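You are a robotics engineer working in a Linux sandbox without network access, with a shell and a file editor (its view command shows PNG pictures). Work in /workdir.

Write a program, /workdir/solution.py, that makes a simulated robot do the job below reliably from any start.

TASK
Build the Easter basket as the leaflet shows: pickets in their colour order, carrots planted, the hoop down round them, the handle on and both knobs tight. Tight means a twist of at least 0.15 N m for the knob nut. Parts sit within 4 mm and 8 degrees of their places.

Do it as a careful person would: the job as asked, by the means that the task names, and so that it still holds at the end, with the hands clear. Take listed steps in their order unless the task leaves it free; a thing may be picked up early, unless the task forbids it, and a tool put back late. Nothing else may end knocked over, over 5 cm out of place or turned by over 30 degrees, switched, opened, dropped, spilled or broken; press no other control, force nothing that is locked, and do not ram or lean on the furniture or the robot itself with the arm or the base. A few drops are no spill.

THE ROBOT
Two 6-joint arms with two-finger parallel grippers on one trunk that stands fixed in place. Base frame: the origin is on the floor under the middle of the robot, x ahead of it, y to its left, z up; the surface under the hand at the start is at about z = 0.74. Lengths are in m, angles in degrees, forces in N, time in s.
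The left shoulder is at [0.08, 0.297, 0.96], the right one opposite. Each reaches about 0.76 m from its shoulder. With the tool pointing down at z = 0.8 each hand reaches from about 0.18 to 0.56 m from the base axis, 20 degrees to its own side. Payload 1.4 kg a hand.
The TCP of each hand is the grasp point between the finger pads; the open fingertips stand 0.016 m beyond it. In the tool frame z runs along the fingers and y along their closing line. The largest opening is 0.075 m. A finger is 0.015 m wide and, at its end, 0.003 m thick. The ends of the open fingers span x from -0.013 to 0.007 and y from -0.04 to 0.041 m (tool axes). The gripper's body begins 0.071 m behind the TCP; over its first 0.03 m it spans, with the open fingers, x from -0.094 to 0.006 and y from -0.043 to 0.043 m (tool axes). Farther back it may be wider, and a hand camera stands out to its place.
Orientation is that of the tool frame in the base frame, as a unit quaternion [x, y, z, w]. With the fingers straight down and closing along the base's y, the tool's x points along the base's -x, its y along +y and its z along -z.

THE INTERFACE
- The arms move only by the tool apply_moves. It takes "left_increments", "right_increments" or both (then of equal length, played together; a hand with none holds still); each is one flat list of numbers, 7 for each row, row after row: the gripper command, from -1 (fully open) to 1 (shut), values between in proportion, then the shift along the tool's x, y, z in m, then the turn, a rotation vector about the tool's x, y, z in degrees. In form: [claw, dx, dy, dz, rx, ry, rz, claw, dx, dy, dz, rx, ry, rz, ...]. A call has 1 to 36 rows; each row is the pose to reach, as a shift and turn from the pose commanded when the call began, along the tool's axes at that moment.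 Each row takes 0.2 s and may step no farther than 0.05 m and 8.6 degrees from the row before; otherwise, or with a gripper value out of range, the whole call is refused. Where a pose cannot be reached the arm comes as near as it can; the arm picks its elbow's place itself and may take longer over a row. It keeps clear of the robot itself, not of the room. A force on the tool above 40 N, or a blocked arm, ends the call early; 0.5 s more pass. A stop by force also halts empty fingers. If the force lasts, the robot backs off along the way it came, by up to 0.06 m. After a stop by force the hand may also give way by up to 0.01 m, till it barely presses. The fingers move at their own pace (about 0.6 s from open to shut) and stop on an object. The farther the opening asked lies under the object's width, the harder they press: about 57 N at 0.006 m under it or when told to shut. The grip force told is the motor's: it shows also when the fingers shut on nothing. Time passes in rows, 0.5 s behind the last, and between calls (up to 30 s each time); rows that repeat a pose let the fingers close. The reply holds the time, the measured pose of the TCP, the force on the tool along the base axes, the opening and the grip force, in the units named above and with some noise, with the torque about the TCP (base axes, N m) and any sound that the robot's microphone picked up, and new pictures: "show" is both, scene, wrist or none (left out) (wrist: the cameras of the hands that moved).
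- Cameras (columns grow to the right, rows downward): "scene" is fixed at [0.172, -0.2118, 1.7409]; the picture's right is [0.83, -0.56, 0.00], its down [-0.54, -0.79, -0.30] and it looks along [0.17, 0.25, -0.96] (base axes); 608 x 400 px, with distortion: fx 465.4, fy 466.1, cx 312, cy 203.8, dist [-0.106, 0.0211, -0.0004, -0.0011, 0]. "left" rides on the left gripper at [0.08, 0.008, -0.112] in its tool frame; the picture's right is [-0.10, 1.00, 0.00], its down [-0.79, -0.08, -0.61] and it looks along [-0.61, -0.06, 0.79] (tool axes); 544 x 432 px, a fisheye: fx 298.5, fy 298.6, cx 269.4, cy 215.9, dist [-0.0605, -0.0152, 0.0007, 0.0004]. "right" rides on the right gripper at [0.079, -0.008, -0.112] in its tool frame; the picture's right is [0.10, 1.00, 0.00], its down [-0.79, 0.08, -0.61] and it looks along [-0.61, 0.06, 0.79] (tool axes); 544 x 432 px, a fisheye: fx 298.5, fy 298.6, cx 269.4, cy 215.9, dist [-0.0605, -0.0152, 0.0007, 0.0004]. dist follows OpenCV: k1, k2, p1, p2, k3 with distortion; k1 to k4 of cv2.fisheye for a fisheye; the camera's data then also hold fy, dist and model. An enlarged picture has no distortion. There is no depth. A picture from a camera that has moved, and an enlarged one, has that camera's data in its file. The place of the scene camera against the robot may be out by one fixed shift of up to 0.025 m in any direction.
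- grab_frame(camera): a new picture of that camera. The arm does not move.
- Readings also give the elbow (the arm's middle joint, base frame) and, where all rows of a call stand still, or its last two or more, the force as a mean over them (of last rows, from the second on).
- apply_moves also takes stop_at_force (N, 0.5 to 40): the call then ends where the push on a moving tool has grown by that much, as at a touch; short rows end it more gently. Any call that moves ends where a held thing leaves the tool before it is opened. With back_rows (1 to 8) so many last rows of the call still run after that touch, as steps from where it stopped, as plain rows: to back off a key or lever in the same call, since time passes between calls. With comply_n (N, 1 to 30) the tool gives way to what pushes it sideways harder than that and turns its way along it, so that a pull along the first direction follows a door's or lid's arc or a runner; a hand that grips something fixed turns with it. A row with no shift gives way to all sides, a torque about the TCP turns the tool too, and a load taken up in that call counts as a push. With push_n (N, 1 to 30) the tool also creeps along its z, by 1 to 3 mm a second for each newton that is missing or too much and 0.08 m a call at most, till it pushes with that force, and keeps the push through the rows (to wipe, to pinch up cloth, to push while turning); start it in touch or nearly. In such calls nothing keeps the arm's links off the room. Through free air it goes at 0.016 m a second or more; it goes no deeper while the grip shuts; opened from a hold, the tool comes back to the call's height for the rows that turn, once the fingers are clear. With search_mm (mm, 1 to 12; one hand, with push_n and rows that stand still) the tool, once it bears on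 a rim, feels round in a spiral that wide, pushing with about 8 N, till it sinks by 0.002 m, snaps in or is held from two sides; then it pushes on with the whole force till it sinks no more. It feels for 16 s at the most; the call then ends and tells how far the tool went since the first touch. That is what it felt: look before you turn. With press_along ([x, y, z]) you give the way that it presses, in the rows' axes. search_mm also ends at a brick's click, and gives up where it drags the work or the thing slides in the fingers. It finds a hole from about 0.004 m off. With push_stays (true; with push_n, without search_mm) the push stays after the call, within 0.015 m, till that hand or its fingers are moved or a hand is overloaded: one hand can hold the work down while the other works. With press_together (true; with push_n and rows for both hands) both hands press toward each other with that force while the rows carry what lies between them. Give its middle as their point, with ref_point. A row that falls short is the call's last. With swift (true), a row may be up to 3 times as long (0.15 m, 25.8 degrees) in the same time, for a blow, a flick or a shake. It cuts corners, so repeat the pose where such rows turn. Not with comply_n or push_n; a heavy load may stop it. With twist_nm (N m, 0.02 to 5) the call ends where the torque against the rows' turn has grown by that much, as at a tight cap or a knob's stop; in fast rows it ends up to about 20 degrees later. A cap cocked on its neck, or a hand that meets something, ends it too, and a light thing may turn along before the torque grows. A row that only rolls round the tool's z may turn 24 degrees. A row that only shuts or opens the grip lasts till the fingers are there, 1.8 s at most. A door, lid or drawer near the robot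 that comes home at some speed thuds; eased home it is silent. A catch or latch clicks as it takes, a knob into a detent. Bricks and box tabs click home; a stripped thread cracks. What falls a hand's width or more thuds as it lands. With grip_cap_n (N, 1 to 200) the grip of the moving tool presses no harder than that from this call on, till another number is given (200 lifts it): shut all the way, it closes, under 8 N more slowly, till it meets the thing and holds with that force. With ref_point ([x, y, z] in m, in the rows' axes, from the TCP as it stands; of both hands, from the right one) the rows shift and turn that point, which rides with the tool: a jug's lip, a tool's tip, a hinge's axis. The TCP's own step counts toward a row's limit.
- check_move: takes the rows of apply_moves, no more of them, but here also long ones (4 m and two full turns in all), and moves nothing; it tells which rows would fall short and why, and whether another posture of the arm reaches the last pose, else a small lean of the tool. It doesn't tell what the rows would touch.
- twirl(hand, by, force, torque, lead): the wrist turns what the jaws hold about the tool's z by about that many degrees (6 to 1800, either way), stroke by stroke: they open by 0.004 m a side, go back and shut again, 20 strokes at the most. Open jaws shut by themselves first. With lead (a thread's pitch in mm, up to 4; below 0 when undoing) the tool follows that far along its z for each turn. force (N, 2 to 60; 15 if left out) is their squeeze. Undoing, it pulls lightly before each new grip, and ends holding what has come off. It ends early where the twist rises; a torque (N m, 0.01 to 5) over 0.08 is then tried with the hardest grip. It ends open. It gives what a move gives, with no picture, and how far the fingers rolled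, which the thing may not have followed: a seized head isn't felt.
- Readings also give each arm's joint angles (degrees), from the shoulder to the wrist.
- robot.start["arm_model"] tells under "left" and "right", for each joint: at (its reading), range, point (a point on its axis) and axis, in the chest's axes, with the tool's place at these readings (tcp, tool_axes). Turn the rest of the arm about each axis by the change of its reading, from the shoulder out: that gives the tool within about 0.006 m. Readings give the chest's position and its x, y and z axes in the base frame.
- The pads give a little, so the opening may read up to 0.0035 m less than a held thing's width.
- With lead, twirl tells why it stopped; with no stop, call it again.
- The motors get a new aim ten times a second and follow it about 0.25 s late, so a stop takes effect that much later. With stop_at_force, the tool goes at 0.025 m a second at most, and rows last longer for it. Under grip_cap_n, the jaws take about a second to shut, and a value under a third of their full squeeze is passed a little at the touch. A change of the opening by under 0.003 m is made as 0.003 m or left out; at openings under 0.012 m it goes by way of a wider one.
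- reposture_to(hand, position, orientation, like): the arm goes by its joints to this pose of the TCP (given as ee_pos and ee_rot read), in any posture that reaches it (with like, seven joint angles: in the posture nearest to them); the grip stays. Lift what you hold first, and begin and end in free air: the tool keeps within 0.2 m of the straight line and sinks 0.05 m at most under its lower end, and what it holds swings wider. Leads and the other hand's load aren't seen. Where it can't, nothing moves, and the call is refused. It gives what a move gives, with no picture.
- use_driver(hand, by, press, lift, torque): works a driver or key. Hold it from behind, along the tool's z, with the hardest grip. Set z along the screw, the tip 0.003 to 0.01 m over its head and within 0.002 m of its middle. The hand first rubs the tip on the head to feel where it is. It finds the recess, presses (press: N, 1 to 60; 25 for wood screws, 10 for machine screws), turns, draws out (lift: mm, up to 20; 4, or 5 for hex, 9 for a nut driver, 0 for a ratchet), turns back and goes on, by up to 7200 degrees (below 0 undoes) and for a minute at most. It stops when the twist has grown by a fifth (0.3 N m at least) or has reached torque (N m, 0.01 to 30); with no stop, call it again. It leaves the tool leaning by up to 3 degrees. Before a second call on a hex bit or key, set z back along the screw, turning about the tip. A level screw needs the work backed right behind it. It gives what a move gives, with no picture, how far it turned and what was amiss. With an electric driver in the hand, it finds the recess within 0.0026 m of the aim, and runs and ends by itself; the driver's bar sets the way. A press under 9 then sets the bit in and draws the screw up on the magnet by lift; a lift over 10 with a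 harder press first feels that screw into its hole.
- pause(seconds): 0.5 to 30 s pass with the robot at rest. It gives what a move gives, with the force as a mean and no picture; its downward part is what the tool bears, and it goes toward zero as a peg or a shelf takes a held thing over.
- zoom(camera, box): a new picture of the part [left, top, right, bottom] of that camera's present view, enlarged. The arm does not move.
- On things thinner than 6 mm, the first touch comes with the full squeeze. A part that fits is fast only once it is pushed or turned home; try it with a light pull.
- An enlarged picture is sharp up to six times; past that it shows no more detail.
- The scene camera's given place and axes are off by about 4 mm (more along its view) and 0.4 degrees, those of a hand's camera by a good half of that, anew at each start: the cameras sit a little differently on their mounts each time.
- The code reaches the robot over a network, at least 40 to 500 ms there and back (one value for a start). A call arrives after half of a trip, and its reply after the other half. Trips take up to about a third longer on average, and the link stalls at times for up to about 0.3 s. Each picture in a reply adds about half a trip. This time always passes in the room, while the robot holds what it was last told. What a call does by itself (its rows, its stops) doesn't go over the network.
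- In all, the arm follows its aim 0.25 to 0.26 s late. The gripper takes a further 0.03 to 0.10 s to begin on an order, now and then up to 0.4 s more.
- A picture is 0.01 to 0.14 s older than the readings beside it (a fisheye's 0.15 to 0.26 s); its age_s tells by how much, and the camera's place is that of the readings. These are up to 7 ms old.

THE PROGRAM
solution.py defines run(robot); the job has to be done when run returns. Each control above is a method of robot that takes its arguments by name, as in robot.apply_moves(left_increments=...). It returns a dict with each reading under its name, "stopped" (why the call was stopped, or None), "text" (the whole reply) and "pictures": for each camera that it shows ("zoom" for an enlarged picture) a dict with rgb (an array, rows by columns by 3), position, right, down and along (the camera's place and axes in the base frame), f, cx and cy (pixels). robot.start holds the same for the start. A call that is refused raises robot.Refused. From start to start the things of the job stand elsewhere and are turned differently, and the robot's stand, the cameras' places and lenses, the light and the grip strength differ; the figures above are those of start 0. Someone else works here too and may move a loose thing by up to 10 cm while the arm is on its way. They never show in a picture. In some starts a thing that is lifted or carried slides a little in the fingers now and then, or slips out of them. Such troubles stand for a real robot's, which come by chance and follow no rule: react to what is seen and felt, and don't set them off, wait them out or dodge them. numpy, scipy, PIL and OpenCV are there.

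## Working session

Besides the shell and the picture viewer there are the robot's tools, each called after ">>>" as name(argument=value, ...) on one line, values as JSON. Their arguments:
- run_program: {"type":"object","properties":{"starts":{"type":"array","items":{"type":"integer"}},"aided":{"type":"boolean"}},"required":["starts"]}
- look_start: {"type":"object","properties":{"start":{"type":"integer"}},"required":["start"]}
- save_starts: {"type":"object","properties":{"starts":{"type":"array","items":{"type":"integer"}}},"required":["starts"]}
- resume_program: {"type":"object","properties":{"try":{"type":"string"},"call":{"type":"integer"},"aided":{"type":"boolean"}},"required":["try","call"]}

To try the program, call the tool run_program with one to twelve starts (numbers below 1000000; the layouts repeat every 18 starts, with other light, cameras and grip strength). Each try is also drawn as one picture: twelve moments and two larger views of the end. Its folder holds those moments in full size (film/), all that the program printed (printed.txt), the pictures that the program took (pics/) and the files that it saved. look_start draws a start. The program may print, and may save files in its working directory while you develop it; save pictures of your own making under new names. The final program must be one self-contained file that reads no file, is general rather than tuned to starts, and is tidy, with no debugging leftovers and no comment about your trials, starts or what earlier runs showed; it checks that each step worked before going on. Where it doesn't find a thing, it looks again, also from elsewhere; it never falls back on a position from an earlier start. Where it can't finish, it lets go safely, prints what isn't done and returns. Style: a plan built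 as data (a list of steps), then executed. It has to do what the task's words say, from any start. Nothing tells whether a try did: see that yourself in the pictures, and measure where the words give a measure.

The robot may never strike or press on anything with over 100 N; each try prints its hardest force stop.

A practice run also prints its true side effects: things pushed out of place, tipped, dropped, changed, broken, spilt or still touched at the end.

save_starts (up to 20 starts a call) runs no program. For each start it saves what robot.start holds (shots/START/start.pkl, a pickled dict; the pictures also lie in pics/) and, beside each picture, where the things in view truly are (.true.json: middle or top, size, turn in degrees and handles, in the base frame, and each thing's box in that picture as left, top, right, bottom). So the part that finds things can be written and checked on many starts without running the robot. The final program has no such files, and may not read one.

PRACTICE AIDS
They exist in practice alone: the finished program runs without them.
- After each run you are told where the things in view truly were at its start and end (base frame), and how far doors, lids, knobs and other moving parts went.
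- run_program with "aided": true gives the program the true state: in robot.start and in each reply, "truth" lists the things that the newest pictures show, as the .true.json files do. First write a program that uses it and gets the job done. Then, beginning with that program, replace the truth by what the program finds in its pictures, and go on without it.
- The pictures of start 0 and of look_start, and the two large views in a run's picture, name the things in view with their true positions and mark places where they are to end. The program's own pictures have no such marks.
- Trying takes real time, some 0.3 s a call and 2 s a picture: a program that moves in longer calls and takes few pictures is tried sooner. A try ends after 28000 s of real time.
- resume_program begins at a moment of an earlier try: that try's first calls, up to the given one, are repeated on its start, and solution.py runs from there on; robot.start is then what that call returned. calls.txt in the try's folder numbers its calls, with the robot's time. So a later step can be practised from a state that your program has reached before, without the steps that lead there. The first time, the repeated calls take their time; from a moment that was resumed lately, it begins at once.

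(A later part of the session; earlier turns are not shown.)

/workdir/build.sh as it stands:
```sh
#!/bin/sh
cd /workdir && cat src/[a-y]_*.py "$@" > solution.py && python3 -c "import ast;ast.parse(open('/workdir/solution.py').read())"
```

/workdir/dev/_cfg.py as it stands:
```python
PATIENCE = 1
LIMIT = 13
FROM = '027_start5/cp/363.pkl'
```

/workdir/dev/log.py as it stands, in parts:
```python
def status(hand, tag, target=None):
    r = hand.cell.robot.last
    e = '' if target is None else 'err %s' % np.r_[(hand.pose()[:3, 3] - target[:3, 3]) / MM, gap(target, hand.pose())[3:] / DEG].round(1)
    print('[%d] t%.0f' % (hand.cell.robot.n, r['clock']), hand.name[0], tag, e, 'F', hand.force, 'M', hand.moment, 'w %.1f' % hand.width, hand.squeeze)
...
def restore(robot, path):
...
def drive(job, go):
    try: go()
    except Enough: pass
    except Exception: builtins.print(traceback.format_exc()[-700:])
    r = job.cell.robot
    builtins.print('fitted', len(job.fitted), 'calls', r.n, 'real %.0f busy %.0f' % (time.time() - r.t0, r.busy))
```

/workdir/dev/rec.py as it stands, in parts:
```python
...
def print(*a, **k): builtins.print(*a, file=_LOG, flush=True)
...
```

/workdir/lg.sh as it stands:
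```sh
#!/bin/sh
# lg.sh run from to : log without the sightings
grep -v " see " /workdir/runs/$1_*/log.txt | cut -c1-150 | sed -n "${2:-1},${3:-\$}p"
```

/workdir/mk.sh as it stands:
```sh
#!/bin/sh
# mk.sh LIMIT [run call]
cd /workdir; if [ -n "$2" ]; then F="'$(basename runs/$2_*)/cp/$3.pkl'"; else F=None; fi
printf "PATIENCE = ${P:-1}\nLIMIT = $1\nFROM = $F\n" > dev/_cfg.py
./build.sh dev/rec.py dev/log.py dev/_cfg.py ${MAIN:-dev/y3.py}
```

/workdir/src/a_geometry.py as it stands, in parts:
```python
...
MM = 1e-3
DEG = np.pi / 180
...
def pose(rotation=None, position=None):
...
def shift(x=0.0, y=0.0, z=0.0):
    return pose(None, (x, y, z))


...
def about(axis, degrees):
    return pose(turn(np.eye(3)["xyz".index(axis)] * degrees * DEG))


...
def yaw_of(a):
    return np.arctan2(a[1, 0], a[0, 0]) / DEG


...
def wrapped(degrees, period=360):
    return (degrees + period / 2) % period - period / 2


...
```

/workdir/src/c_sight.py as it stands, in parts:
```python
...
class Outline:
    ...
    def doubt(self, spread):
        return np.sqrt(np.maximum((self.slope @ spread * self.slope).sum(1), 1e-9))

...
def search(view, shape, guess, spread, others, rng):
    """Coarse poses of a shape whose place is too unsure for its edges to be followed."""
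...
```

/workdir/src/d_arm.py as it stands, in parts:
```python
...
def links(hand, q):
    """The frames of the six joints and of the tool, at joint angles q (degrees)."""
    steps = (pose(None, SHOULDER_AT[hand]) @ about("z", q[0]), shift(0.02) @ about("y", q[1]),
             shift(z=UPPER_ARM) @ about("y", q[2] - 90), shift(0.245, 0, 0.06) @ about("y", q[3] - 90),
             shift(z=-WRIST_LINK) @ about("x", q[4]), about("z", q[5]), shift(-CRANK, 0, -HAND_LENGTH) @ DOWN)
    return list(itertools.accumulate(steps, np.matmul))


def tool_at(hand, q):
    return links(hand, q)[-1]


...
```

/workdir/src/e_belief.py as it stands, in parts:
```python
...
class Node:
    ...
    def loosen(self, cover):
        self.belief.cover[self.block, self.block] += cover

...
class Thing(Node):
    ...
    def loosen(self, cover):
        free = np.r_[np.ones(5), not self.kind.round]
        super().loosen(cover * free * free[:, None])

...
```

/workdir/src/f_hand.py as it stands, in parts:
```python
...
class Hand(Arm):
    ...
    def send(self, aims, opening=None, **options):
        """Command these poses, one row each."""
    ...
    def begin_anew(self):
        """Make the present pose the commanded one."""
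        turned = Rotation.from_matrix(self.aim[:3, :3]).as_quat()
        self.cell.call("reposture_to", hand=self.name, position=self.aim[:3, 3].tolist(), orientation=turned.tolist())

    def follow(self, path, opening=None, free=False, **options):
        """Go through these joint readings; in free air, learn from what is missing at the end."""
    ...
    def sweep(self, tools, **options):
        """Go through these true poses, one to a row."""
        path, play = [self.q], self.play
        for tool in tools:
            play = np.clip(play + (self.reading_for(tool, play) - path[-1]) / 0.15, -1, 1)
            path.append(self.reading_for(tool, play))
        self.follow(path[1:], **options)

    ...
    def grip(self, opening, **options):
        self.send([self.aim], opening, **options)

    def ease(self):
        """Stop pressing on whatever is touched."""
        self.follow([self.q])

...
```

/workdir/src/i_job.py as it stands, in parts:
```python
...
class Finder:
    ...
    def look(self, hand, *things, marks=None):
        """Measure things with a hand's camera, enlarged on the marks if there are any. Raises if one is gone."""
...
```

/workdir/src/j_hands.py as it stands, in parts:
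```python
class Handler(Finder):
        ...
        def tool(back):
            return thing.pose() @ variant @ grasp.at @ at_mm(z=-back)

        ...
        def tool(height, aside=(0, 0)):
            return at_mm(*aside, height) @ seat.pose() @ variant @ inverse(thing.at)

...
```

```bash
cd /workdir && cat src/k_build.py dev/y3.py dev/y4.py dev/rec.py dev/log.py
```

```text
# ---------------------------------------------------------------- the plan

Step = collections.namedtuple("Step", "title action parts levels release marks", defaults=((HOLE_DEPTH,), 0.0, ((0, 0, 0),)))
PATIENCE = 12
SUNK = PLATE - HOLE_DEPTH
HOLES = ((-POST_X, 0, 0), (POST_X, 0, 0))

PLAN = [
    Step("far row of pickets", "place", [(f"{c} picket", (x, ROW_Y, SUNK)) for c, x in zip(COLOURS[::-1], SLOT_X)]),
    Step("carrots", "place", [("carrot", (x, 0, SUNK)) for x in HOLE_X]),
    Step("near row of pickets", "place", [(f"{c} picket", (x, -ROW_Y, SUNK)) for c, x in zip(COLOURS, SLOT_X)]),
    Step("hoop", "place", [("hoop", (0, 0, SHOULDER))], (STUD_TOP - SHOULDER, POST_TOP - SHOULDER), 27.0, HOLES),
    Step("handle", "place", [("handle", (0, 0, POST_TOP))], (STUD_TOP - POST_TOP,), 0.0, HOLES),
    Step("knobs", "screw_on", [("knob nut", (x, 0, POST_TOP + HANDLE_FOOT)) for x in (-POST_X, POST_X)], (STUD_TOP - POST_TOP - HANDLE_FOOT,), 9.0),
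]


class Builder(Handler):
    """Works through the plan."""

    def __init__(self, robot, plan):
        super().__init__(robot)
        self.plan, self.fitted = plan, {}
        self.seats = [[Seat(self.base, at_mm(*at), step.levels, step.release, step.marks, self.cell.kinds[kind])
                       for kind, at in step.parts] for step in plan]
        self.goals = sum(self.seats, [])

    def spare(self, goal):
        return [t for t in self.cell.things if t.kind is goal.kind and t not in self.fitted.values()]

    def awkwardness(self, poses, goals):
        """How ill the base at each of these poses would suit the worst of these goals."""
        worst = np.zeros(len(poses))
        for goal in goals:
            if goal not in self.fitted:
                grasps = [g for g in goal.kind.grasps if g.cost < 1.3 and not g.rough][::1 + goal.kind.round]
                variants = goal.kind.variants[::1 + 3 * goal.kind.round]
                now = [Seat(None, t.pose()) for t in self.spare(goal)]
                then = [Seat(None, at @ goal.at, goal.levels, goal.release) for at in poses]
                costs = []
                for hand in self.hands:
                    taking = reach_costs(hand, now, grasps, variants).min((0, 2))
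                    taking = np.minimum(taking, 5 if self.spare(goal)[0] in self.loose else np.inf) - [g.cost for g in grasps]
                    costs.append((taking + reach_costs(hand, then, grasps, variants).min(2)).min(1))
                worst = np.maximum(worst, np.min(costs, 0))
        return worst

    def station(self, needed, later):
        """A better place for the base, if the arms would ill reach the needed goals where it stands."""
        now = self.awkwardness([self.base.pose()], needed)[0]
        if now < 2.2:
            return None
        poses, room = resting_places(table_room(self.cell, [self.base]), self.base.kind, np.eye(4), 3, range(0, 180, 15))
        poses, room = poses[room > 8 * MM], room[room > 8 * MM]
        cost = self.awkwardness(poses, needed)
        poses, room, cost = (a[cost < min(now - 0.8, 9)] for a in (poses, room, cost))
        if len(poses):
            cost += 4 * np.exp(-room / (12 * MM)) + sum(0.7 * np.minimum(self.awkwardness(poses, goals), 5) for goals in later)
        options = [(extra + plan_moves(self.cell, self.base, Seat(None, at), [])[0] / 2, k, at)
                   for k, (extra, at) in enumerate(sorted(zip(cost, poses), key=lambda pair: pair[0])[:25])]
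        return Seat(None, min(options)[2]) if options and np.isfinite(min(options)[0]) else None

    def face_away(self):
        """The base is the same either way round; its far row is the one farther from the picket rack's arm."""
        away = self.base.pose()[:3, 3] - SHOULDER_AT["left" if self.picket_rack.pose()[1, 3] > 0 else "right"]
        if self.base.pose()[:3, 1] @ away < 0:
            for goal in self.goals:
                goal.at = about("z", 180) @ goal.at @ about("z", 180)

    def next_part(self, goals):
        """The goal farthest from the arm first, so that no neighbour hides it, and the handiest part for it."""
        goal = max(goals, key=lambda g: np.linalg.norm(g.pose()[:3, 3] - SHOULDER_AT["left"]))
        return goal, min(self.spare(goal), key=lambda thing: self.moves_for(thing, goal)[0])

    def screw_on(self, hand, nut, seat, variant):
        self.lower(hand, nut, seat, variant)
        raise Trouble("not yet")

    def take_stock(self):
        """After trouble: notice what has left the fingers, and find whatever has got away."""
        for hand in self.hands:
            thing = hand.held()
            if thing and not hand.holds(hand.grasp):
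                thing.found = False
            if thing and not thing.found:
                thing.put(None, thing.pose(), np.zeros((6, 6)))
                self.let_go(hand, hand.grasp)
        for thing in self.loose + self.pickets + self.carrots:
            if not thing.found:
                self.locate(thing)
        self.fitted = {goal: thing for goal, thing in self.fitted.items() if thing.seat is goal}

    def advance(self, k):
        """Fit one more part of step k."""
        step, todo = self.plan[k], [goal for goal in self.seats[k] if goal not in self.fitted]
        held = next(filter(None, (hand.held() for hand in self.hands)), None)
        if held is None or held is self.base:
            last = k == len(self.plan) - 2
            station = self.station(todo + self.seats[k + 1] * last, self.seats[k + 1 + last:])
            if station or held:
                self.bring(self.base, station or Seat(None, self.base.pose()), self.place)
            if not self.fitted:
                self.face_away()
        goal, thing = self.next_part(todo)
        thing = held if held and held.kind is goal.kind else thing
        self.bring(thing, goal, getattr(self, step.action))
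        miss = goal.miss(thing)
        print("fitted", thing.name, miss)
        self.fitted[goal] = thing

    def work(self):
        troubles = 0
        while troubles < PATIENCE:
            try:
                self.take_stock()
                k = next((k for k, goals in enumerate(self.seats) if any(goal not in self.fitted for goal in goals)), None)
                if k is None:
                    return
                self.advance(k)
            except Trouble as trouble:
                troubles += 1
                print(trouble)
def run(robot):
    if FROM: job = restore(robot, '/workdir/runs/' + FROM); drive(job, job.work)
    else: job = Builder(Rec(robot), PLAN); drive(job, lambda: (job.survey(), job.work()))
def spun(tool, axis, degrees): return shift(*axis) @ about('z', -degrees) @ shift(*-axis) @ tool
def exp(job):
    hand, w, nut, seat, variant, lo, hi = job.exp
    grasp = hand.grasp; lo += 5; hi -= 5
    def off(): return (gap(seat.pose(), nut.pose()) / U6).round(1)
    def tool(spin): return shift(*nut.pose()[:3, 3]) @ pose(seat.pose()[:3, :3]) @ about('z', -spin) @ variant @ grasp.at
    h = seat.miss(nut)[1]; nut.put(job.base, seat.at @ at_mm(z=h), doubt((.2, .2, .5), .3))
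    for k in range(15):
        hand.grip(42)
        hand.sweep([tool(s) for s in np.linspace(hi, lo, 9)[1:]], swift=True); job.jostle(job.base); nut.loosen(doubt((0, 0, .15), 0)); status(hand, 'back', tool(lo))
        job.look(hand, job.base, nut, marks=nut.corners()); print('off', off(), 'base', job.base.pose()[:3, 3] / MM, yaw_of(job.base.pose())); status(hand, 'seen', tool(lo))
        if np.linalg.norm(gap(tool(lo), hand.pose())[:2]) > 2 * MM: hand.glide(tool(lo))
        if k == 10: job.exp = (hand, w, nut, seat, variant, lo, hi); checkpoint(job)
        hand.grip(0)
        axis = carry(hand.pose(), carry(inverse(hand.pose()), nut.middle()) * (1, 0, 1)); start = hand.pose(); fast = seat.miss(nut)[1] > 1.5
        start = pose(tool(lo)[:3, :3], start[:3, 3])
        try: hand.sweep([at_mm(z=-2) @ spun(start, axis, s) for s in np.linspace(0, hi - lo, 12 if fast else 22)[1:]], twist_nm=0.15, **({'swift': True} if fast else {}))
        except Trouble as t: print(t); status(hand, 'stop', tool(hi)); break
        status(hand, 'turned', spun(start, axis, hi - lo)); nut.at = nut.at @ at_mm(z=-(hi - lo) / 360)
    job.jostle(job.base); job.look(w, job.base, nut); print('base', job.base.pose()[:3, 3] / MM, yaw_of(job.base.pose()))
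    job.exp = (hand, w, nut, seat, axis); checkpoint(job); start = hand.pose()
    for s in (0, 2, 4, 6, 8, 10, 13, 16, 20, 16, 12, 8, 4, 0):
        t = at_mm(z=-8) @ spun(start, axis, s); hand.sweep([t] * 3); status(hand, 'spin %d got %.1f' % (s, wrapped(yaw_of(start) - yaw_of(hand.pose()))), t)
        if s in (8, 20, 0): job.base.loosen(doubt((3, 3, 0), (0, 0, 4))); job.look(w, job.base); print('base', job.base.pose()[:3, 3] / MM, yaw_of(job.base.pose()))
    raise Enough
def run(robot):
    job = restore(robot, '/workdir/runs/' + FROM)
    drive(job, lambda: exp(job))


# ---- dev harness
import pickle, time, traceback, os, json, glob
np.set_printoptions(precision=3, suppress=True, linewidth=170)
U6 = np.r_[[MM] * 3, [DEG] * 3]
import builtins
_LOG = open('log.txt', 'w')
def print(*a, **k): builtins.print(*a, file=_LOG, flush=True)
class Rec:
    def __init__(s, robot):
        s.r, s.start, s.Refused, s.n, s.t0, s.busy = robot, robot.start, robot.Refused, 0, time.time(), 0
        s.f = open('rec.pkl', 'wb'); pickle.dump(('start', {}, robot.start), s.f); s.truth = robot.start.get('truth'); s.last = robot.start
    def __getattr__(s, m):
        if m.startswith('__'): raise AttributeError(m)
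        def call(**kw):
            t = time.time(); s.n += 1
            r = getattr(s.r, m)(**kw); s.busy += time.time() - t
            pickle.dump((m, kw, r), s.f); s.f.flush()
            if r.get('truth'): s.truth = r['truth']
            if 'clock' in r and 'left_ee_pos' in r: s.last = r
            odd = [l for l in r['text'].split('\n') if l and not l.startswith(('clock', 'left', 'right', 'chest', 'every row'))]
            if r.get('stopped') or (odd and m not in ('zoom', 'grab_frame')): print('   [%d] %s' % (s.n, m), r.get('stopped'), ' | '.join(odd)[:400])
            return r
        return call
    def __reduce__(s): return (int, (0,))
def dump_fit(cell, view, node, shape, fit, before):
    name = getattr(node, 'name', '?')
    g = gap(before, fit.place) / U6
    print('   [%d] see %s %s share %.2f/%.2f n %d moved %s' % (cell.robot.n, view.camera[0], name, fit.share, fit.fair, fit.count, g.round(1)))
    if hasattr(fit, 'outline'):
        if not hasattr(view, 'im'): view.im = cv2.resize(np.clip(view.rgb * 1.25, 0, 255).astype(np.uint8), None, fx=1.5, fy=1.5, interpolation=cv2.INTER_CUBIC)
        for p, l in zip(fit.outline.pixel, fit.like.max(1)):
            cv2.circle(view.im, tuple((((p + .5) * 1.5 - .5) * 16).round().astype(int).tolist()), 12, (0, 255, 0) if l > .4 else (255, 0, 0), -1, cv2.LINE_AA, 4)
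        os.makedirs('ov', exist_ok=True); cv2.imwrite('ov/%03d.jpg' % cell.robot.n, view.im[..., ::-1])
_fit = Cell.fit
def _logged_fit(self, view, node, shape, *a, **k):
    before = self.belief.expect(self.cameras[view.camera], node)[0]
    fit = _fit(self, view, node, shape, *a, **k)
    if fit.count >= 15 and (node not in self.hands.values() or fit.share < .7): dump_fit(self, view, node, shape, fit, before)
    return fit
Cell.fit = _logged_fit
def true_things(s):
    T = {}
    for f in glob.glob(f'/workdir/shots/{s % 18}/pics/*.true.json'):
        for t in json.load(open(f))['things']: T[t['name'], tuple(t['centre'])] = t
    return list(T.values())
def start_no(): return int(os.getcwd().split('start')[-1])
def compare(cell, s):
    T = true_things(s); out = []
    for t in cell.things:
        c = [np.array(u['centre']) for u in T if u['name'].endswith(t.name)]
        if c: out.append((t.name, round(min(np.linalg.norm(t.middle() - u) for u in c) / MM, 1) if t.found else None))
    return out

def status(hand, tag, target=None):
    r = hand.cell.robot.last
    e = '' if target is None else 'err %s' % np.r_[(hand.pose()[:3, 3] - target[:3, 3]) / MM, gap(target, hand.pose())[3:] / DEG].round(1)
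    print('[%d] t%.0f' % (hand.cell.robot.n, r['clock']), hand.name[0], tag, e, 'F', hand.force, 'M', hand.moment, 'w %.1f' % hand.width, hand.squeeze)
def _wrap(cls, name, before=None, after=None):
    old = getattr(cls, name)
    def new(self, *a, **k):
        if before: before(self, *a, **k)
        out = old(self, *a, **k)
        if after: after(self, *a, **k)
        return out
    setattr(cls, name, new)
def _gd(g):
    R = g.at[:3, :3] @ DOWN[:3, :3].T
    return 'tilt %.0f%s' % (lean_of(R), ' rough' * g.rough)
_wrap(Hand, 'glide', after=lambda h, t, *a, **k: status(h, 'glide z%.1f' % (t[2, 3] / MM - 740), t))
_wrap(Hand, 'travel', after=lambda h, t, *a, **k: status(h, 'travel %s' % t[:3, 3].round(3), t))
_wrap(Hand, 'grip', after=lambda h, o, **k: status(h, 'grip %.0f' % o))
_wrap(Handler, 'take', before=lambda s, h, t, g, v: print('== TAKE', h.name, t.name, _gd(g), t.pose()[:3, 3].round(3)))
_wrap(Handler, 'lower', before=lambda s, h, t, seat, v: print('== LOWER', h.name, t.name, seat.host and seat.host.name, seat.pose()[:3, 3].round(3)),
      after=lambda s, h, t, seat, v: print('   miss', seat.miss(t).round(1)))
_wrap(Finder, 'locate', before=lambda s, t: print('== LOCATE', t.name, t.middle().round(3)), after=lambda s, t: print('   found at', t.middle().round(3), 'lean %.0f' % lean_of(t.pose())))
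class _P(pickle.Pickler):
    def persistent_id(s, o):
        if isinstance(o, Rec): return 'Rec!'
        if isinstance(o, type) and globals().get(o.__name__) is o and o.__module__ == Cell.__module__: return o.__name__
class _U(pickle.Unpickler):
    def persistent_load(s, n): return None if n == 'Rec!' else globals()[n]
def checkpoint(job):
    os.makedirs('cp', exist_ok=True)
    with open('cp/%d.pkl' % job.cell.robot.n, 'wb') as f: _P(f).dump((job, job.cell.robot.n))
    print('CHECKPOINT', job.cell.robot.n, 'fitted', len(job.fitted), 'real %.0f' % (time.time() - job.cell.robot.t0))
def restore(robot, path):
    job, n = _U(open(path, 'rb')).load(); job.cell.robot = Rec(robot); job.cell.robot.n = n
    fresh = kinds()
    for name, kind in job.cell.kinds.items(): kind.__dict__.update(fresh[name].__dict__)
    for t in job.cell.things: t.__dict__.pop('shape', None)
    job.plan = PLAN
    for step, seats in zip(PLAN, job.seats):
        for (_, at), seat in zip(step.parts, seats):
            dz = at[2] * MM - seat.at[2, 3]; seat.at[2, 3] += dz
            seat.__init__(seat.host, seat.at, step.levels, step.release, step.marks, seat.kind)
            if abs(dz) > 1e-6 and seat in job.fitted: job.settle(job.fitted[seat], seat)
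    for h in job.hands:
        if h.grasp is not None and h.held(): h.grasp = min(h.held().kind.grasps, key=lambda g: abs(g.at - h.grasp.at).sum())
    return job
class Enough(Exception): pass
LIMIT = 99
def _adv(job, k):
    checkpoint(job)
    if len(job.fitted) >= LIMIT: raise Enough
_wrap(Builder, 'advance', before=_adv)
def drive(job, go):
    try: go()
    except Enough: pass
    except Exception: builtins.print(traceback.format_exc()[-700:])
    r = job.cell.robot
    builtins.print('fitted', len(job.fitted), 'calls', r.n, 'real %.0f busy %.0f' % (time.time() - r.t0, r.busy))
```

View /workdir/start0/pics/000_scene.png

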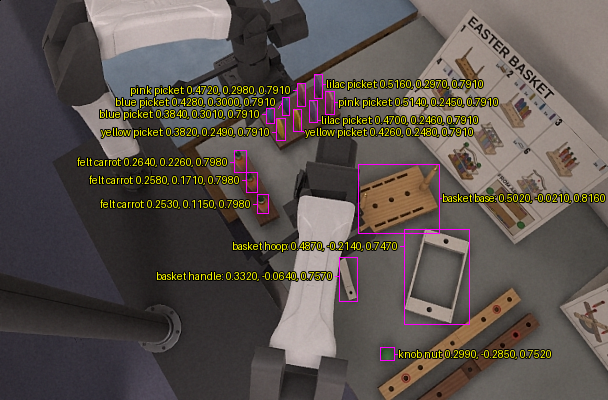

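```bash
cd /workdir && ls runs/029_start5 runs/029_start5/film && ./lg.sh 029 | tail -45
```

```text
runs/029_start5:
calls.txt
cp
film
film.png
log.txt
ov
pics
printed.txt
rec.pkl
solution.py

runs/029_start5/film:
00_578s.png
01_578s.png
02_609s.png
03_609s.png
04_641s.png
05_641s.png
06_677s.png
07_677s.png
08_714s.png
09_714s.png
10_727s.png
11_727s.png
[432] t679 r grip 42  F [-4.2 -7.3 -2.6] M [0.1  0.05 0.06] w 41.8 0.0
[433] t681 r back err [-0.8 -1.7 -1.1 -0.3  0.2 -0. ] F [-5.8 -6.  -1.6] M [-0.03 -0.08 -0.06] w 41.8 0.2
off [-5.1  3.7  2.2 -1.2 -2.4  0. ] base [397.748  56.708 741.092] -16.755019717615923
[434] t681 r seen err [ 4.4 -7.9 -1.1 -0.4  0.2 -0.7] F [-5.8 -6.  -1.6] M [-0.03 -0.08 -0.06] w 41.8 0.2
[435] t682 r glide z166.2 err [-0.2  2.2  1.1  0.3 -0.1 -0.3] F [-2.9 -5.3 -0.8] M [0.   0.01 0.05] w 41.8 0.0
CHECKPOINT 435 fitted 13 real 224
[436] t684 r grip 0  F [-0.4 -1.3  1.2] M [ 0.07 -0.05  0.02] w 25.5 57.2
[438] t688 r turned err [-8.1  6.4 -0.3 -0.6  1.3 -0.9] F [-6.3 -7.4 -0.7] M [-0.06 -0.06  0.1 ] w 25.5 57.6
[439] t689 r grip 42  F [-1.3 -3.5 -1.9] M [0.06 0.09 0.04] w 41.5 0.1
[440] t692 r back err [-0.2 -0.6  0.4 -0.3  0.1 -0.1] F [-4.2 -3.4 -1.9] M [-0.07 -0.03 -0.06] w 41.5 0.1
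off [-5.3  3.7  1.5 -1.1 -2.1  0. ] base [394.041  59.129 741.09 ] -17.645793699409403
[441] t692 r seen err [ 3.6 -6.6 -0.  -0.5  0.2 -0.8] F [-4.2 -3.4 -1.9] M [-0.07 -0.03 -0.06] w 41.5 0.1
[442] t693 r glide z165.6 err [ 0.   1.   0.6  0.  -0.1 -0.1] F [-1.7 -4.4 -0.8] M [-0.05  0.01  0.04] w 41.5 0.0
[443] t694 r grip 0  F [-1.1 -1.4  1.2] M [ 0.05 -0.06  0.01] w 26.1 57.2
[445] t699 r turned err [-5.1  6.6  0.5 -1.1  0.9 -1.6] F [-1.   1.8  0.3] M [-0.13  0.01  0.21] w 25.8 56.8
[446] t700 r grip 42  F [-1.9 -2.9 -1.1] M [0.08 0.05 0.04] w 41.8 0.0
[447] t702 r back err [-0.4 -0.2 -0.2  0.3  0.1  0.1] F [-0.8 -0.9 -0.3] M [-0.03 -0.01 -0.01] w 41.8 0.0
off [-5.4  3.7  0.9 -1.  -1.9  0. ] base [391.376  62.009 741.087] -19.096522003634348
[448] t702 r seen err [ 1.4 -7.2 -0.7 -0.2  0.1 -1.3] F [-0.8 -0.9 -0.3] M [-0.03 -0.01 -0.01] w 41.8 0.0
[449] t704 r glide z165.0 err [ 0.8 -0.2 -0.   0.2 -0.1 -0.1] F [-2.6 -5.7 -0.4] M [0.02 0.03 0.04] w 41.8 0.1
[450] t705 r grip 0  F [-0.3 -1.8  0.4] M [ 0.12 -0.08  0.  ] w 25.8 56.8
   [451] apply_moves stopped in row 3 (right hand): the torque grew by the amount asked; the commanded pose is now the measured one stopped in row 3 (
the right arm stopped: stopped in row 3 (right hand): the torque grew by the amount asked; the commanded pose is now the measured one
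[451] t706 r stop err [   3.4   -6.1    0.3  -56.8    0.1 -155.9] F [-3.4 -5.5 -3.3] M [ 0.06  0.03 -0.05] w 25.8 57.4
base [382.813  65.763 741.087] -21.284289173774408
CHECKPOINT 452 fitted 13 real 272
[453] t708 r spin 0 got 0.0 err [ 0.2 -0.1  8.2  0.3  0.   0. ] F [2.2 3.7 1.7] M [-0.24  0.21  0.03] w 25.8 57.0
base [382.83   65.697 741.087] -21.253197821645067
[455] t710 r spin 2 got 0.9 err [-0.2 -0.   8.2 -0.1  0.1 -1. ] F [4.2 3.8 2.8] M [-0.07  0.32  0.1 ] w 25.8 57.5
[456] t711 r spin 4 got 2.9 err [-0.2  0.   8.2 -0.1 -0.  -1. ] F [2.9 3.5 2.1] M [-0.07  0.12  0.16] w 25.8 57.0
[457] t712 r spin 6 got 4.4 err [-0.2 -0.1  8.3 -0.4 -0.  -1.5] F [4.4 2.2 2.9] M [-0.04  0.14  0.23] w 25.8 56.7
[458] t714 r spin 8 got 6.9 err [ 0.2 -0.7  8.4 -0.1  0.1 -1. ] F [3.7 2.4 4.5] M [-0.07  0.28  0.19] w 25.8 56.7
base [383.071  61.863 741.095] -23.43698819689669
[460] t715 r spin 10 got 8.7 err [ 0.8 -1.4  8.6  0.   0.2 -1.2] F [3.  0.8 1.2] M [-0.02  0.2   0.12] w 25.8 56.7
[461] t717 r spin 13 got 11.9 err [ 0.6 -1.5  8.6 -0.1  0.1 -1.1] F [4.5 2.1 2.4] M [-0.1   0.25  0.22] w 25.8 57.3
[462] t718 r spin 16 got 15.3 err [ 0.7 -1.4  8.7  0.   0.  -0.7] F [2.1 2.3 0. ] M [-0.05 -0.03  0.06] w 25.8 57.4
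[463] t719 r spin 20 got 18.5 err [-0.4 -0.8  8.3 -0.2  0.1 -1.4] F [ 0.4 -0.4  1.5] M [0.05 0.   0.18] w 25.8 56.7
base [375.98   50.72  741.096] -33.43245522448107
[465] t721 r spin 16 got 16.8 err [-0.4 -0.6  7.6  0.6  0.1  0.7] F [-3.3 -3.5  2.9] M [-0.05 -0.02 -0.13] w 25.8 56.9
[466] t722 r spin 12 got 13.0 err [ 0.5 -0.7  7.9  0.7 -0.1  0.9] F [-4.2 -3.   0.7] M [ 0.1  -0.17 -0.18] w 25.8 57.1
[467] t723 r spin 8 got 8.7 err [ 1.1 -0.5  7.7  0.5  0.4  0.6] F [-2.8 -5.2  1.5] M [ 0.06 -0.08 -0.11] w 25.5 56.9
base [379.068  52.366 741.095] -31.50694945966323
[469] t725 r spin 4 got 5.0 err [ 1.6 -0.5  7.8  0.6  0.2  0.9] F [-3.1 -2.5  0.2] M [-0.21  0.14 -0.13] w 25.5 57.4
[470] t726 r spin 0 got 0.4 err [1.3 0.5 7.8 0.3 0.2 0.3] F [-4.3 -3.5  0.8] M [ 0.1 -0.1 -0.1] w 25.5 56.9
base [379.148  54.005 741.091] -30.56469629472072
```

```bash
cd /workdir && cat > dev/y4.py <<'EOF'
def spun(tool, axis, degrees): return shift(*axis) @ about('z', -degrees) @ shift(*-axis) @ tool
def exp(job):
    hand, w, nut, seat, axis = job.exp
    def base():
        job.base.loosen(doubt((5, 5, 0), (0, 0, 6))); job.look(w, job.base); print('base', job.base.pose()[:3, 3] / MM, yaw_of(job.base.pose()))
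    hand.grip(42); start = hand.pose(); axis = start[:3, 3]
    hand.sweep([spun(start, axis, -s) for s in (5, 10)] + [spun(start, axis, -10)]); hand.grip(0); base()
    for tw in (0.3, 0.3, 0.5, 0.8, 1.2, 1.8):
        start = hand.pose(); axis = start[:3, 3]; down = [float(v) for v in hand.aim[:3, :3].T @ (0, 0, -1)]
        status(hand, 'before %.1f' % tw)
        try: hand.sweep([start] * 8 + [spun(start, axis, s) for s in np.arange(2, 56, 2)], twist_nm=tw, push_n=15 if tw < 0.7 else 28, press_along=down)
        except Trouble as t: print(t)
        print(job.cell.robot.last['text'][:600])
        status(hand, 'got %.1f' % wrapped(yaw_of(start) - yaw_of(hand.pose())), start)
        hand.aim = tool_at(hand.name, hand.q); hand.begin_anew(); status(hand, 'anew', start); base()
        hand.grip(42); now = hand.pose(); axis = now[:3, 3]; back = wrapped(yaw_of(start) - yaw_of(now))
        hand.sweep([spun(now, axis, -s) for s in np.linspace(0, back, 8)] + [spun(now, axis, -back)]); hand.grip(0)
    hand.grip(42)
    raise Enough
def run(robot):
    job = restore(robot, '/workdir/runs/' + FROM)
    drive(job, lambda: exp(job))
EOF
MAIN=dev/y4.py ./mk.sh 99 029 452
```

```text
(no output)
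```

>>> resume_program(try="029_start5", call=452)

```text
start 5: the program ran to its end; ended at 752 s after 26 calls; force stops 0; side effects: basket nut is still touched; picture: runs/030_start5/film.png
truly, at the start (base frame, m): basket base middle [0.408, 0.045, 0.816], turned 169.0 degrees; pink picket middle [0.416, 0.228, 0.791], turned -91.0 degrees; yellow picket middle [0.371, 0.177, 0.791], turned -91.0 degrees; blue picket middle [0.328, 0.23, 0.791], turned -91.0 degrees; lilac picket middle [0.46, 0.228, 0.791], turned -91.0 degrees; lilac picket middle [0.415, 0.176, 0.791], turned -91.0 degrees; blue picket middle [0.372, 0.229, 0.791], turned -91.0 degrees; yellow picket middle [0.327, 0.178, 0.791], turned -91.0 degrees; pink picket middle [0.459, 0.176, 0.791], turned -91.0 degrees; felt carrot middle [0.256, 0.259, 0.798], turned -92.0 degrees; felt carrot middle [0.254, 0.203, 0.798], turned -92.0 degrees; felt carrot middle [0.253, 0.147, 0.798], turned -92.0 degrees; basket hoop middle [0.458, -0.19, 0.747], turned 99.0 degrees; basket handle middle [0.216, -0.117, 0.757], turned 104.0 degrees; knob nut middle [0.272, 0.023, 0.752], turned -2.0 degrees; knob nut middle [0.349, -0.157, 0.752], turned -155.0 degrees
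truly, at the end (base frame, m): basket base middle [0.289, 0.064, 0.826], turned 95.0 degrees; pink picket middle [0.244, 0.104, 0.799], turned -85.0 degrees; yellow picket middle [0.331, 0.05, 0.801], turned -85.0 degrees; blue picket middle [0.249, 0.043, 0.805], turned -85.0 degrees; lilac picket middle [0.252, 0.012, 0.807], turned -85.0 degrees; lilac picket middle [0.328, 0.111, 0.795], turned -85.0 degrees; blue picket middle [0.33, 0.08, 0.798], turned -85.0 degrees; yellow picket middle [0.247, 0.074, 0.802], turned -85.0 degrees; pink picket middle [0.333, 0.019, 0.804], turned -85.0 degrees; felt carrot middle [0.285, 0.103, 0.804], turned 110.0 degrees; felt carrot middle [0.289, 0.063, 0.807], turned 95.0 degrees; felt carrot middle [0.294, 0.025, 0.811], turned -70.0 degrees; basket hoop middle [0.289, 0.063, 0.821], turned -85.0 degrees; basket handle middle [0.292, 0.071, 0.902], turned -85.0 degrees; knob nut middle [0.223, 0.02, 0.752], turned 62.0 degrees; knob nut middle [0.286, 0.148, 0.897], turned 144.0 degrees
67, in <lambda>
    drive(job, lambda: exp(job))
                       ~~~^^^^^
  File "solution.py", line 1960, in exp
    hand.aim = tool_at(hand.name, hand.q); hand.begin_anew(); status(hand, 'anew', start); base()
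                                                                                           ~~~~^^
  File "solution.py", line 1950, in base
    job.base.loosen(doubt((5, 5, 0), (0, 0, 6))); job.look(w, job.base); print('base', job.base.pose()[:3, 3] / MM, yaw_of(job.base.pose()))
                                                  ~~~~~~~~^^^^^^^^^^^^^
  File "solution.py", line 1578, in look
    raise Lost(things[seen.index(False)])
<run_path>.Lost: the base is not where it was

fitted 13 calls 478 real 108 busy 106
```

```bash
cd /workdir && ./lg.sh 030 | cut -c1-200 | grep -v '^left\|^chest\|^right_j\|^right_elb\|^clock' | head -70
```

```text
[453] t708 r grip 42  F [-2.1 -3.4 -1.6] M [-0.02 -0.02 -0.01] w 41.8 0.0
[455] t711 r grip 0  F [-2.9 -3.2  0. ] M [ 0.1  -0.12  0.02] w 25.8 57.1
base [383.184  65.515 741.093] -21.119507738239413
[456] t711 r before 0.3  F [-2.9 -3.2  0. ] M [ 0.1  -0.12  0.02] w 25.8 57.1
   [457] apply_moves stopped in row 7 (right hand): the torque grew by the amount asked; the commanded pose is now the measured one stopped in row 7 (
the right arm stopped: stopped in row 7 (right hand): the torque grew by the amount asked; the commanded pose is now the measured one
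right_ee_pos: [0.3158, 0.0876, 0.9105]
right_ee_rot: [0.915, -0.364, -0.169, -0.048]
right_force: [1.3, 2.4, 1.1]
right_moment: [0.04, -0.03, 0.01]
right_width: 0.0258
right_grip_force: 57.4
right joints 
[457] t713 r got -0.1 err [-1.2 -1.7 -0.2  0.8 -0.1 -0.1] F [1.3 2.4 1.1] M [ 0.04 -0.03  0.01] w 25.8 57.4
[458] t714 r anew err [-1.1 -1.7 -0.3  0.8 -0.1 -0.2] F [ 0.   0.7 -0.5] M [ 0.01 -0.01  0.01] w 25.8 56.7
base [382.876  65.57  741.091] -21.253991700884594
[460] t716 r grip 42  F [-1.  -0.4  0. ] M [0.   0.01 0.01] w 41.8 0.1
[462] t719 r grip 0  F [0.9 0.2 0.7] M [0.03 0.01 0.01] w 25.8 56.5
[462] t719 r before 0.3  F [0.9 0.2 0.7] M [0.03 0.01 0.01] w 25.8 56.5
right_ee_pos: [0.3077, 0.089, 0.9043]
right_ee_rot: [-0.665, 0.724, 0.129, 0.133]
right_force: [-1.1, -1.3, 16.2]
right_moment: [-0.13, -0.16, 0.47]
right_width: 0.0255
right_grip_force: 57.3
right join
[463] t727 r got 50.9 err [-9.5 -0.4 -3.2 19.1 -1.6 47.4] F [-1.1 -1.3 16.2] M [-0.13 -0.16  0.47] w 25.5 57.3
[464] t728 r anew err [-9.9 -0.2 -1.5 19.2 -1.8 47.3] F [-0.6  0.3  0.4] M [ 0.12 -0.14 -0.01] w 25.5 56.8
base [360.527  40.511 741.091] -44.4000379059001
[466] t730 r grip 42  F [-0.9  0.4  1.2] M [-0.06  0.03 -0.05] w 42.6 0.0
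[468] t733 r grip 0  F [-2.  -0.7 -1.2] M [-0.15 -0.07  0.03] w 25.5 56.9
[468] t733 r before 0.5  F [-2.  -0.7 -1.2] M [-0.15 -0.07  0.03] w 25.5 56.9
   [469] apply_moves stopped in row 5 (right hand): the torque grew by the amount asked; the commanded pose is now the measured one stopped in row 5 (
the right arm stopped: stopped in row 5 (right hand): the torque grew by the amount asked; the commanded pose is now the measured one
right_ee_pos: [0.3089, 0.0889, 0.9082]
right_ee_rot: [0.909, -0.365, -0.19, -0.074]
right_force: [0.0, 1.2, -0.3]
right_moment: [-0.05, 0.08, 0.04]
right_width: 0.0258
right_grip_force: 57.0
right joints al
[469] t736 r got -0.4 err [ 0.2  1.3 -0.8  1.2 -0.4 -0.3] F [ 0.   1.2 -0.3] M [-0.05  0.08  0.04] w 25.8 57.0
[470] t737 r anew err [ 0.2  1.3 -0.8  1.2 -0.4 -0.3] F [ 0.8 -0.2  1.2] M [-0.07  0.11  0.03] w 25.8 56.7
base [360.299  39.922 741.09 ] -44.59705581961562
[472] t738 r grip 42  F [ 0.   0.5 -0.1] M [ 0.   -0.02 -0.05] w 41.8 0.0
[474] t742 r grip 0  F [-0.4  0.2 -0.5] M [0.03 0.06 0.08] w 25.8 56.8
[474] t742 r before 0.8  F [-0.4  0.2 -0.5] M [0.03 0.06 0.08] w 25.8 56.8
the right arm stopped: it fell short
right_ee_pos: [0.2919, 0.1365, 0.9035]
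right_ee_rot: [-0.641, 0.705, 0.216, 0.212]
right_force: [0.3, -0.1, 0.3]
right_moment: [0.24, -0.17, -0.06]
right_width: 0.0258
right_grip_force: 56.8
[476] t751 r got 51.5 err [-18.2  43.6  -1.7  23.2 -10.7  45. ] F [ 0.3 -0.1  0.3] M [ 0.24 -0.17 -0.06] w 25.8 56.8
[477] t752 r anew err [-18.6  43.8  -1.5  23.2 -10.7  45.1] F [-0.1 -0.1  0.3] M [ 0.25 -0.08 -0.02] w 25.8 56.6
```

View /workdir/runs/030_start5/film.png

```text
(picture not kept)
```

```bash
cd /workdir && cp -r src bak/ctx6a && python3 - <<'EOF'
import sys; sys.path.insert(0,'dev'); from ed import sub
sub('d', '''def joints_for(hand, tools):''', '''def levers(hand, q):
    """The torque that each joint bears for a force and a moment at the TCP."""
    *frames, tool = links(hand, q)
    axes = np.array([frame[:3, k] for frame, k in zip(frames, (2, 1, 1, 1, 0, 2))])
    return np.c_[np.cross(axes, tool[:3, 3] - np.array(frames)[:, :3, 3]), axes]


def joints_for(hand, tools):''')
sub('f', '''    FRICTION = np.array([0.27, 0.75, 0.45, 0.55, 0.48, 0.4])
''', '''    FRICTION = np.array([0.27, 0.75, 0.45, 0.55, 0.48, 0.4])
    STIFFNESS = np.array([80, 80, 80, 10, 10, 10]) * DEG
''')
sub('f', '''    def aims(self, path):
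        """The commands that bring the joints through these readings, and the way each joint goes last."""
        rest, way, aims = self.q.copy(), np.zeros(6), []
        for q in path:
            moves = abs(q - rest) > 0.025
            way, rest = np.where(moves, np.sign(q - rest), way), np.where(moves, q, rest)
            aims.append(tool_at(self.name, rest + self.lead.mean(0) + way * (self.lead[1] - self.lead[0]) / 2))
        return aims, way
''', '''    def aims(self, path, push):
        """The commands that bring the joints through these readings, and the way each joint goes last."""
        rest, way, aims = self.q.copy(), np.zeros(6), []
        for q, force in zip(path, np.broadcast_to(push, (len(path), 3))):
            moves = abs(q - rest) > 0.025
            way, rest = np.where(moves, np.sign(q - rest), way), np.where(moves, q, rest)
            strain = levers(self.name, q)[:, :3] @ force / self.STIFFNESS
            aims.append(tool_at(self.name, rest + strain + self.lead.mean(0) + way * (self.lead[1] - self.lead[0]) / 2))
        return aims, way
''')
sub('f', '''    def follow(self, path, opening=None, free=False, **options):''', '''    def follow(self, path, opening=None, free=False, push=(0, 0, 0), **options):''')
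sub('f', '''self.aims(path), abs''', '''self.aims(path, push), abs''')
sub('f', '''        self.send(aims, opening, **options)
        if free:''', '''        self.send(aims, opening, **options)
        self.lag = path[-1] - self.q
        if free:''')
sub('f', '''(behind > (30 * MM, 8 * DEG)).any()''', '''(behind > (90 * MM, 20 * DEG)).any()''')
EOF
cat > dev/y4.py <<'EOF'
def spun(tool, axis, degrees): return shift(*axis) @ about('z', -degrees) @ shift(*-axis) @ tool
def exp(job):
    hand, w, nut, seat, axis = job.exp
    def base():
        job.base.loosen(doubt((5, 5, 0), (0, 0, 6))); job.look(w, job.base); return 'base %s %.1f' % ((job.base.pose()[:3, 3] / MM).round(1), yaw_of(job.base.pose()))
    def rep(tag):
        J = levers(hand.name, hand.q); d = joints_for(hand.name, hand.aim) - hand.q - hand.lead.mean(0)
        est = np.linalg.solve(J, hand.STIFFNESS * hand.lag)
        print(tag, 'F', hand.force, 'M', hand.moment, 'tau', (-J @ np.r_[hand.force, hand.moment]).round(2), 'd', d.round(2), 'est', est[:3].round(1), est[3:].round(2))
    start = hand.pose(); axis = start[:3, 3]
    hand.grip(42); hand.sweep([spun(start, axis, s) for s in np.linspace(0, 60, 10)] + [spun(start, axis, 60)]); hand.grip(0); print(base()); s0 = hand.pose(); a0 = s0[:3, 3]
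    hand.sweep([spun(s0, a0, -s) for s in np.linspace(0, 60, 10)]); print(base())
    hand.grip(42); hand.ease(); hand.grip(0); start = hand.pose(); axis = start[:3, 3]
    for n in (0, 4, 8, 12):
        hand.sweep([start] * 4, push=(0, 0, -n)); rep('press %d' % n)
    print(base())
    for s in range(10, 120, 8):
        hand.sweep([spun(start, axis, s - 4)] + [spun(start, axis, s)] * 4, push=(0, 0, -12)); rep('spin %d' % s)
        if s > 40: print(base())
    hand.ease(); hand.grip(42)
    raise Enough
def run(robot):
    job = restore(robot, '/workdir/runs/' + FROM)
    drive(job, lambda: exp(job))
EOF
MAIN=dev/y4.py ./mk.sh 99 029 452
```

```text
(no output)
```

>>> resume_program(try="029_start5", call=452)

```text
start 5: the program ran to its end; ended at 747 s after 31 calls; force stops 0; side effects: none; picture: runs/031_start5/film.png
truly, at the start (base frame, m): basket base middle [0.408, 0.045, 0.816], turned 169.0 degrees; pink picket middle [0.416, 0.228, 0.791], turned -91.0 degrees; yellow picket middle [0.371, 0.177, 0.791], turned -91.0 degrees; blue picket middle [0.328, 0.23, 0.791], turned -91.0 degrees; lilac picket middle [0.46, 0.228, 0.791], turned -91.0 degrees; lilac picket middle [0.415, 0.176, 0.791], turned -91.0 degrees; blue picket middle [0.372, 0.229, 0.791], turned -91.0 degrees; yellow picket middle [0.327, 0.178, 0.791], turned -91.0 degrees; pink picket middle [0.459, 0.176, 0.791], turned -91.0 degrees; felt carrot middle [0.256, 0.259, 0.798], turned -92.0 degrees; felt carrot middle [0.254, 0.203, 0.798], turned -92.0 degrees; felt carrot middle [0.253, 0.147, 0.798], turned -92.0 degrees; basket hoop middle [0.458, -0.19, 0.747], turned 99.0 degrees; basket handle middle [0.216, -0.117, 0.757], turned 104.0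 degrees; knob nut middle [0.272, 0.023, 0.752], turned -2.0 degrees; knob nut middle [0.349, -0.157, 0.752], turned -155.0 degrees
truly, at the end (base frame, m): basket base middle [0.391, 0.097, 0.816], turned -179.0 degrees; pink picket middle [0.346, 0.055, 0.791], turned 1.0 degrees; yellow picket middle [0.406, 0.14, 0.791], turned 2.0 degrees; blue picket middle [0.408, 0.057, 0.791], turned 1.0 degrees; lilac picket middle [0.439, 0.057, 0.792], turned 1.0 degrees; lilac picket middle [0.344, 0.139, 0.791], turned 2.0 degrees; blue picket middle [0.375, 0.14, 0.791], turned 1.0 degrees; yellow picket middle [0.377, 0.056, 0.791], turned 1.0 degrees; pink picket middle [0.437, 0.141, 0.791], turned 2.0 degrees; felt carrot middle [0.348, 0.094, 0.798], turned -166.0 degrees; felt carrot middle [0.391, 0.096, 0.798], turned -179.0 degrees; felt carrot middle [0.432, 0.098, 0.798], turned 16.0 degrees; basket hoop middle [0.391, 0.097, 0.811], turned 2.0 degrees; basket handle middle [0.392, 0.097, 0.892], turned 1.0 degrees; knob nut middle [0.272, 0.023, 0.752], turned -2.0 degrees; knob nut middle [0.314, 0.095, 0.894], turned -129.0 degrees
spun(start, axis, s - 4)] + [spun(start, axis, s)] * 4, push=(0, 0, -12)); rep('spin %d' % s)
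    ~~~~~~~~~~^^^^^^^^^^^^^^^^^^^^^^^^^^^^^^^^^^^^^^^^^^^^^^^^^^^^^^^^^^^^^^^^^^^^^^^^^^^
  File "solution.py", line 1097, in sweep
    self.follow(path[1:], **options)
    ~~~~~~~~~~~^^^^^^^^^^^^^^^^^^^^^
  File "solution.py", line 1078, in follow
    self.send(aims, opening, **options)
    ~~~~~~~~~^^^^^^^^^^^^^^^^^^^^^^^^^^
  File "solution.py", line 1066, in send
    raise Stopped(f"the {self.name} arm stopped: {reply['stopped'] or 'it fell short'}")
<run_path>.Stopped: the right arm stopped: stopped in row 4 (right hand): the held thing left the tool; the commanded pose is now the measured one

fitted 13 calls 483 real 96 busy 93
```

```bash
cd /workdir && grep -v " see " runs/031_*/log.txt | sed 's/  */ /g' | cut -c1-200
```

```text
[453] t708 r grip 42 F [-3.3 -3.2 -0.9] M [ 0.04 -0.02 -0.04] w 41.8 0.2
[455] t712 r grip 0 F [1.9 4.6 0.6] M [-0.06 0.11 0.04] w 25.5 56.3
base [385.5 64.9 741.1] -21.4
base [398.9 89.9 741.1] 2.1
[459] t717 r grip 42 F [-1.2 -0.6 -0.8] M [-0.06 -0.01 -0.07] w 42.3 0.1
[461] t719 r grip 0 F [0.7 0.8 1.4] M [-0.23 0.22 -0.01] w 25.2 57.0
press 0 F [-4.1 -4.4 -2.9] M [ 0.08 -0.07 -0.06] tau [-0.4 -1.48 -1.97 -1.36 -0.08 0.27] d [-0.06 -0.05 0.16 -0.09 0. 0.06] est [-1.7 -2.5 -1.2] [ 0.63 -0.42 -0.12]
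press 4 F [1.5 0.6 2.4] M [ 0.01 -0.01 -0.02] tau [ 0.45 1.15 0.92 0.35 0.12 -0.05] d [-0.06 0.28 1.49 -0.77 -0.26 0.42] est [-3. -4. -1.9] [ 1.06 -0.71 -0.23]
press 8 F [-2.7 -3.9 2.7] M [-0.02 0.05 -0.05] tau [ 0.01 0.93 -0.44 -1.21 -0.06 0.27] d [ 0.05 1.32 2.56 -1.05 -0.31 0.03] est [-8.3 -9.9 -4.7] [ 2.59 -1.94 -0.6 ]
press 12 F [ 0.3 -0.1 9.7] M [-0.06 0.08 0.01] tau [ 0.13 4.25 2.36 -0.08 -0.13 0.04] d [-0. 2.79 2.72 -0.64 -0.88 -0.09] est [-1.3 -1.6 -0.4] [ 0.45 -0.27 -0.06]
base [399. 90.6 741.1] 1.8
spin 10 F [ 1.6 2.2 11.1] M [0.1 0.01 0.06] tau [-0. 5.18 3.57 0.81 -0.22 -0.15] d [ 0.24 2.6 3.29 -0.72 -1.21 -0.67] est [-6.9 -8.4 -3.9] [ 2.3 -1.61 -0.53]
spin 18 F [ 1.8 2.2 11. ] M [ 0.07 -0.05 0.07] tau [ 0.06 5.16 3.66 0.9 -0.12 -0.17] d [ 0.23 2.47 3.59 -0.63 -1.17 -1.24] est [ -9.5 -11.5 -5.4] [ 3.16 -2.22 -0.76]
spin 26 F [ 2.5 1.7 11.9] M [-0.11 0.16 0.09] tau [ 0.45 5.3 3.71 0.71 -0.05 -0.13] d [ 0.31 2.77 3.01 0.37 -1.28 -1.17] est [-2.8 -2.7 -1.1] [ 0.78 -0.61 -0.3 ]
spin 34 F [ 2.6 3. 10.5] M [0.05 0.05 0.18] tau [ 0.06 4.93 3.86 1.19 -0.14 -0.26] d [ 0.28 2.57 3.42 0.36 -1.11 -1.36] est [-6.3 -7.4 -3.3] [ 2.07 -1.45 -0.48]
spin 42 F [ 2.9 1.5 10.8] M [0.01 0.1 0.21] tau [ 0.53 4.95 3.67 0.93 0.03 -0.28] d [ 0.25 2.77 3.1 0.92 -1.01 -1.85] est [-2.7 -2.7 -1.1] [ 0.83 -0.57 -0.36]
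base [399.6 90.1 741. ] 1.8
spin 50 F [ 1. -0.3 9.9] M [0.03 0.06 0.36] tau [ 0.11 4.46 2.84 0.34 -0.06 -0.36] d [ 0.27 2.68 3.32 0.9 -1.07 -2.69] est [-4.7 -4.8 -2.2] [ 1.42 -1.03 -0.55]
base [399.9 89.8 741. ] 1.8
spin 58 F [ 1.5 1.5 10.9] M [-0.01 0.01 0.37] tau [-0.17 5. 3.59 0.81 -0.09 -0.39] d [ 0.2 2.73 3.26 1.04 -0.89 -3.15] est [-3.8 -3.9 -1.8] [ 1.19 -0.81 -0.56]
base [399.1 88.5 741. ] 1.0
spin 66 F [ 2.2 2. 10.1] M [-0.05 -0.01 0.42] tau [-0.08 4.67 3.56 0.98 0.02 -0.46] d [ 0.04 2.54 3.59 1.17 -0.36 -3.23] est [-6. -8.2 -3.3] [ 2.28 -1.34 -0.51]
base [398.8 88.8 741. ] 0.9
spin 74 F [ 1.4 0.4 10.6] M [-0.06 0. 0.5 ] tau [-0.06 4.79 3.25 0.56 0.04 -0.53] d [ 0.17 2.63 3.41 1.43 -0.53 -3.97] est [-4.9 -5.5 -2.2] [ 1.59 -1.03 -0.6 ]
base [399. 88.4 741. ] 0.9
spin 82 F [-1.1 -3.4 10.5] M [ 0.09 -0.06 0.24] tau [ 0.22 4.69 2.22 -0.37 0.13 -0.29] d [ 0.14 4.19 2.54 2.98 0.26 -2.37] est [-5.9 -8.6 -2.7] [ 2.24 -1.28 -0.21]
base [398.8 88.5 741. ] 0.7
 [483] apply_moves stopped in row 4 (right hand): the held thing left the tool; the commanded pose is now the measured one stopped in row 4 (right hand): the held thing left the tool; the commanded po
```

```bash
cd /workdir && cat runs/0[12]*/log.txt 2>/dev/null | grep -E " (travel|glide|back|turned) " | python3 -c "
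import sys,re,numpy as np
d={}
for l in sys.stdin:
    m=re.search(r' [lr] (\w+).* M \[([^\]]*)\]',l)
    if m: d.setdefault(m[1],[]).append(float(m[2].split()[2]))
for k,v in d.items(): print(k,len(v),np.percentile(np.abs(v),[50,90,99,100]).round(2), np.mean(v).round(2))
"; grep -h "turned" runs/029*/log.txt | sed 's/.*F \[/F [/' | cut -c1-70; cat dev/ed.py
```

```text
travel 273 [0.03 0.06 0.07 0.09] -0.0
glide 434 [0.03 0.05 0.09 0.13] -0.0
back 25 [0.05 0.07 0.08 0.08] -0.05
turned 23 [0.07 0.1  0.19 0.21] 0.08
F [-4.7 -6.3 -0.8] M [-0.08  0.    0.1 ] w 25.8 56.3
F [-4.5 -7.1 -0.3] M [-0.12 -0.02  0.09] w 25.8 57.3
F [-4.3 -5.3 -0.4] M [-0.05 -0.02  0.09] w 25.8 56.5
F [-2.2 -2.8  0.3] M [-0.08  0.02  0.07] w 25.8 56.8
F [0.4 1.6 1.7] M [-0.12  0.05  0.04] w 25.5 57.2
F [0.1 0.2 3. ] M [-0.13  0.25  0.13] w 25.8 56.6
F [-5.3 -6.8 -0.4] M [-0.01 -0.02  0.06] w 25.8 56.7
F [-4.3 -4.9 -1.9] M [-0.05 -0.09  0.09] w 25.8 56.7
F [-5.  -5.4 -1.5] M [-0.09 -0.01  0.09] w 25.8 56.5
F [-6.3 -6.1 -1.3] M [-0.04 -0.05  0.03] w 25.8 57.4
F [-6.3 -7.4 -0.7] M [-0.06 -0.06  0.1 ] w 25.5 57.6
F [-1.   1.8  0.3] M [-0.13  0.01  0.21] w 25.8 56.8
def sub(p,a,b):
    import glob
    p=glob.glob('/workdir/src/%s_*.py'%p)[0] if len(p)==1 else p
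    s=open(p).read(); assert s.count(a)==1,(p,s.count(a),a); open(p,'w').write(s.replace(a,b))
```

View /workdir/runs/031_start5/film.png

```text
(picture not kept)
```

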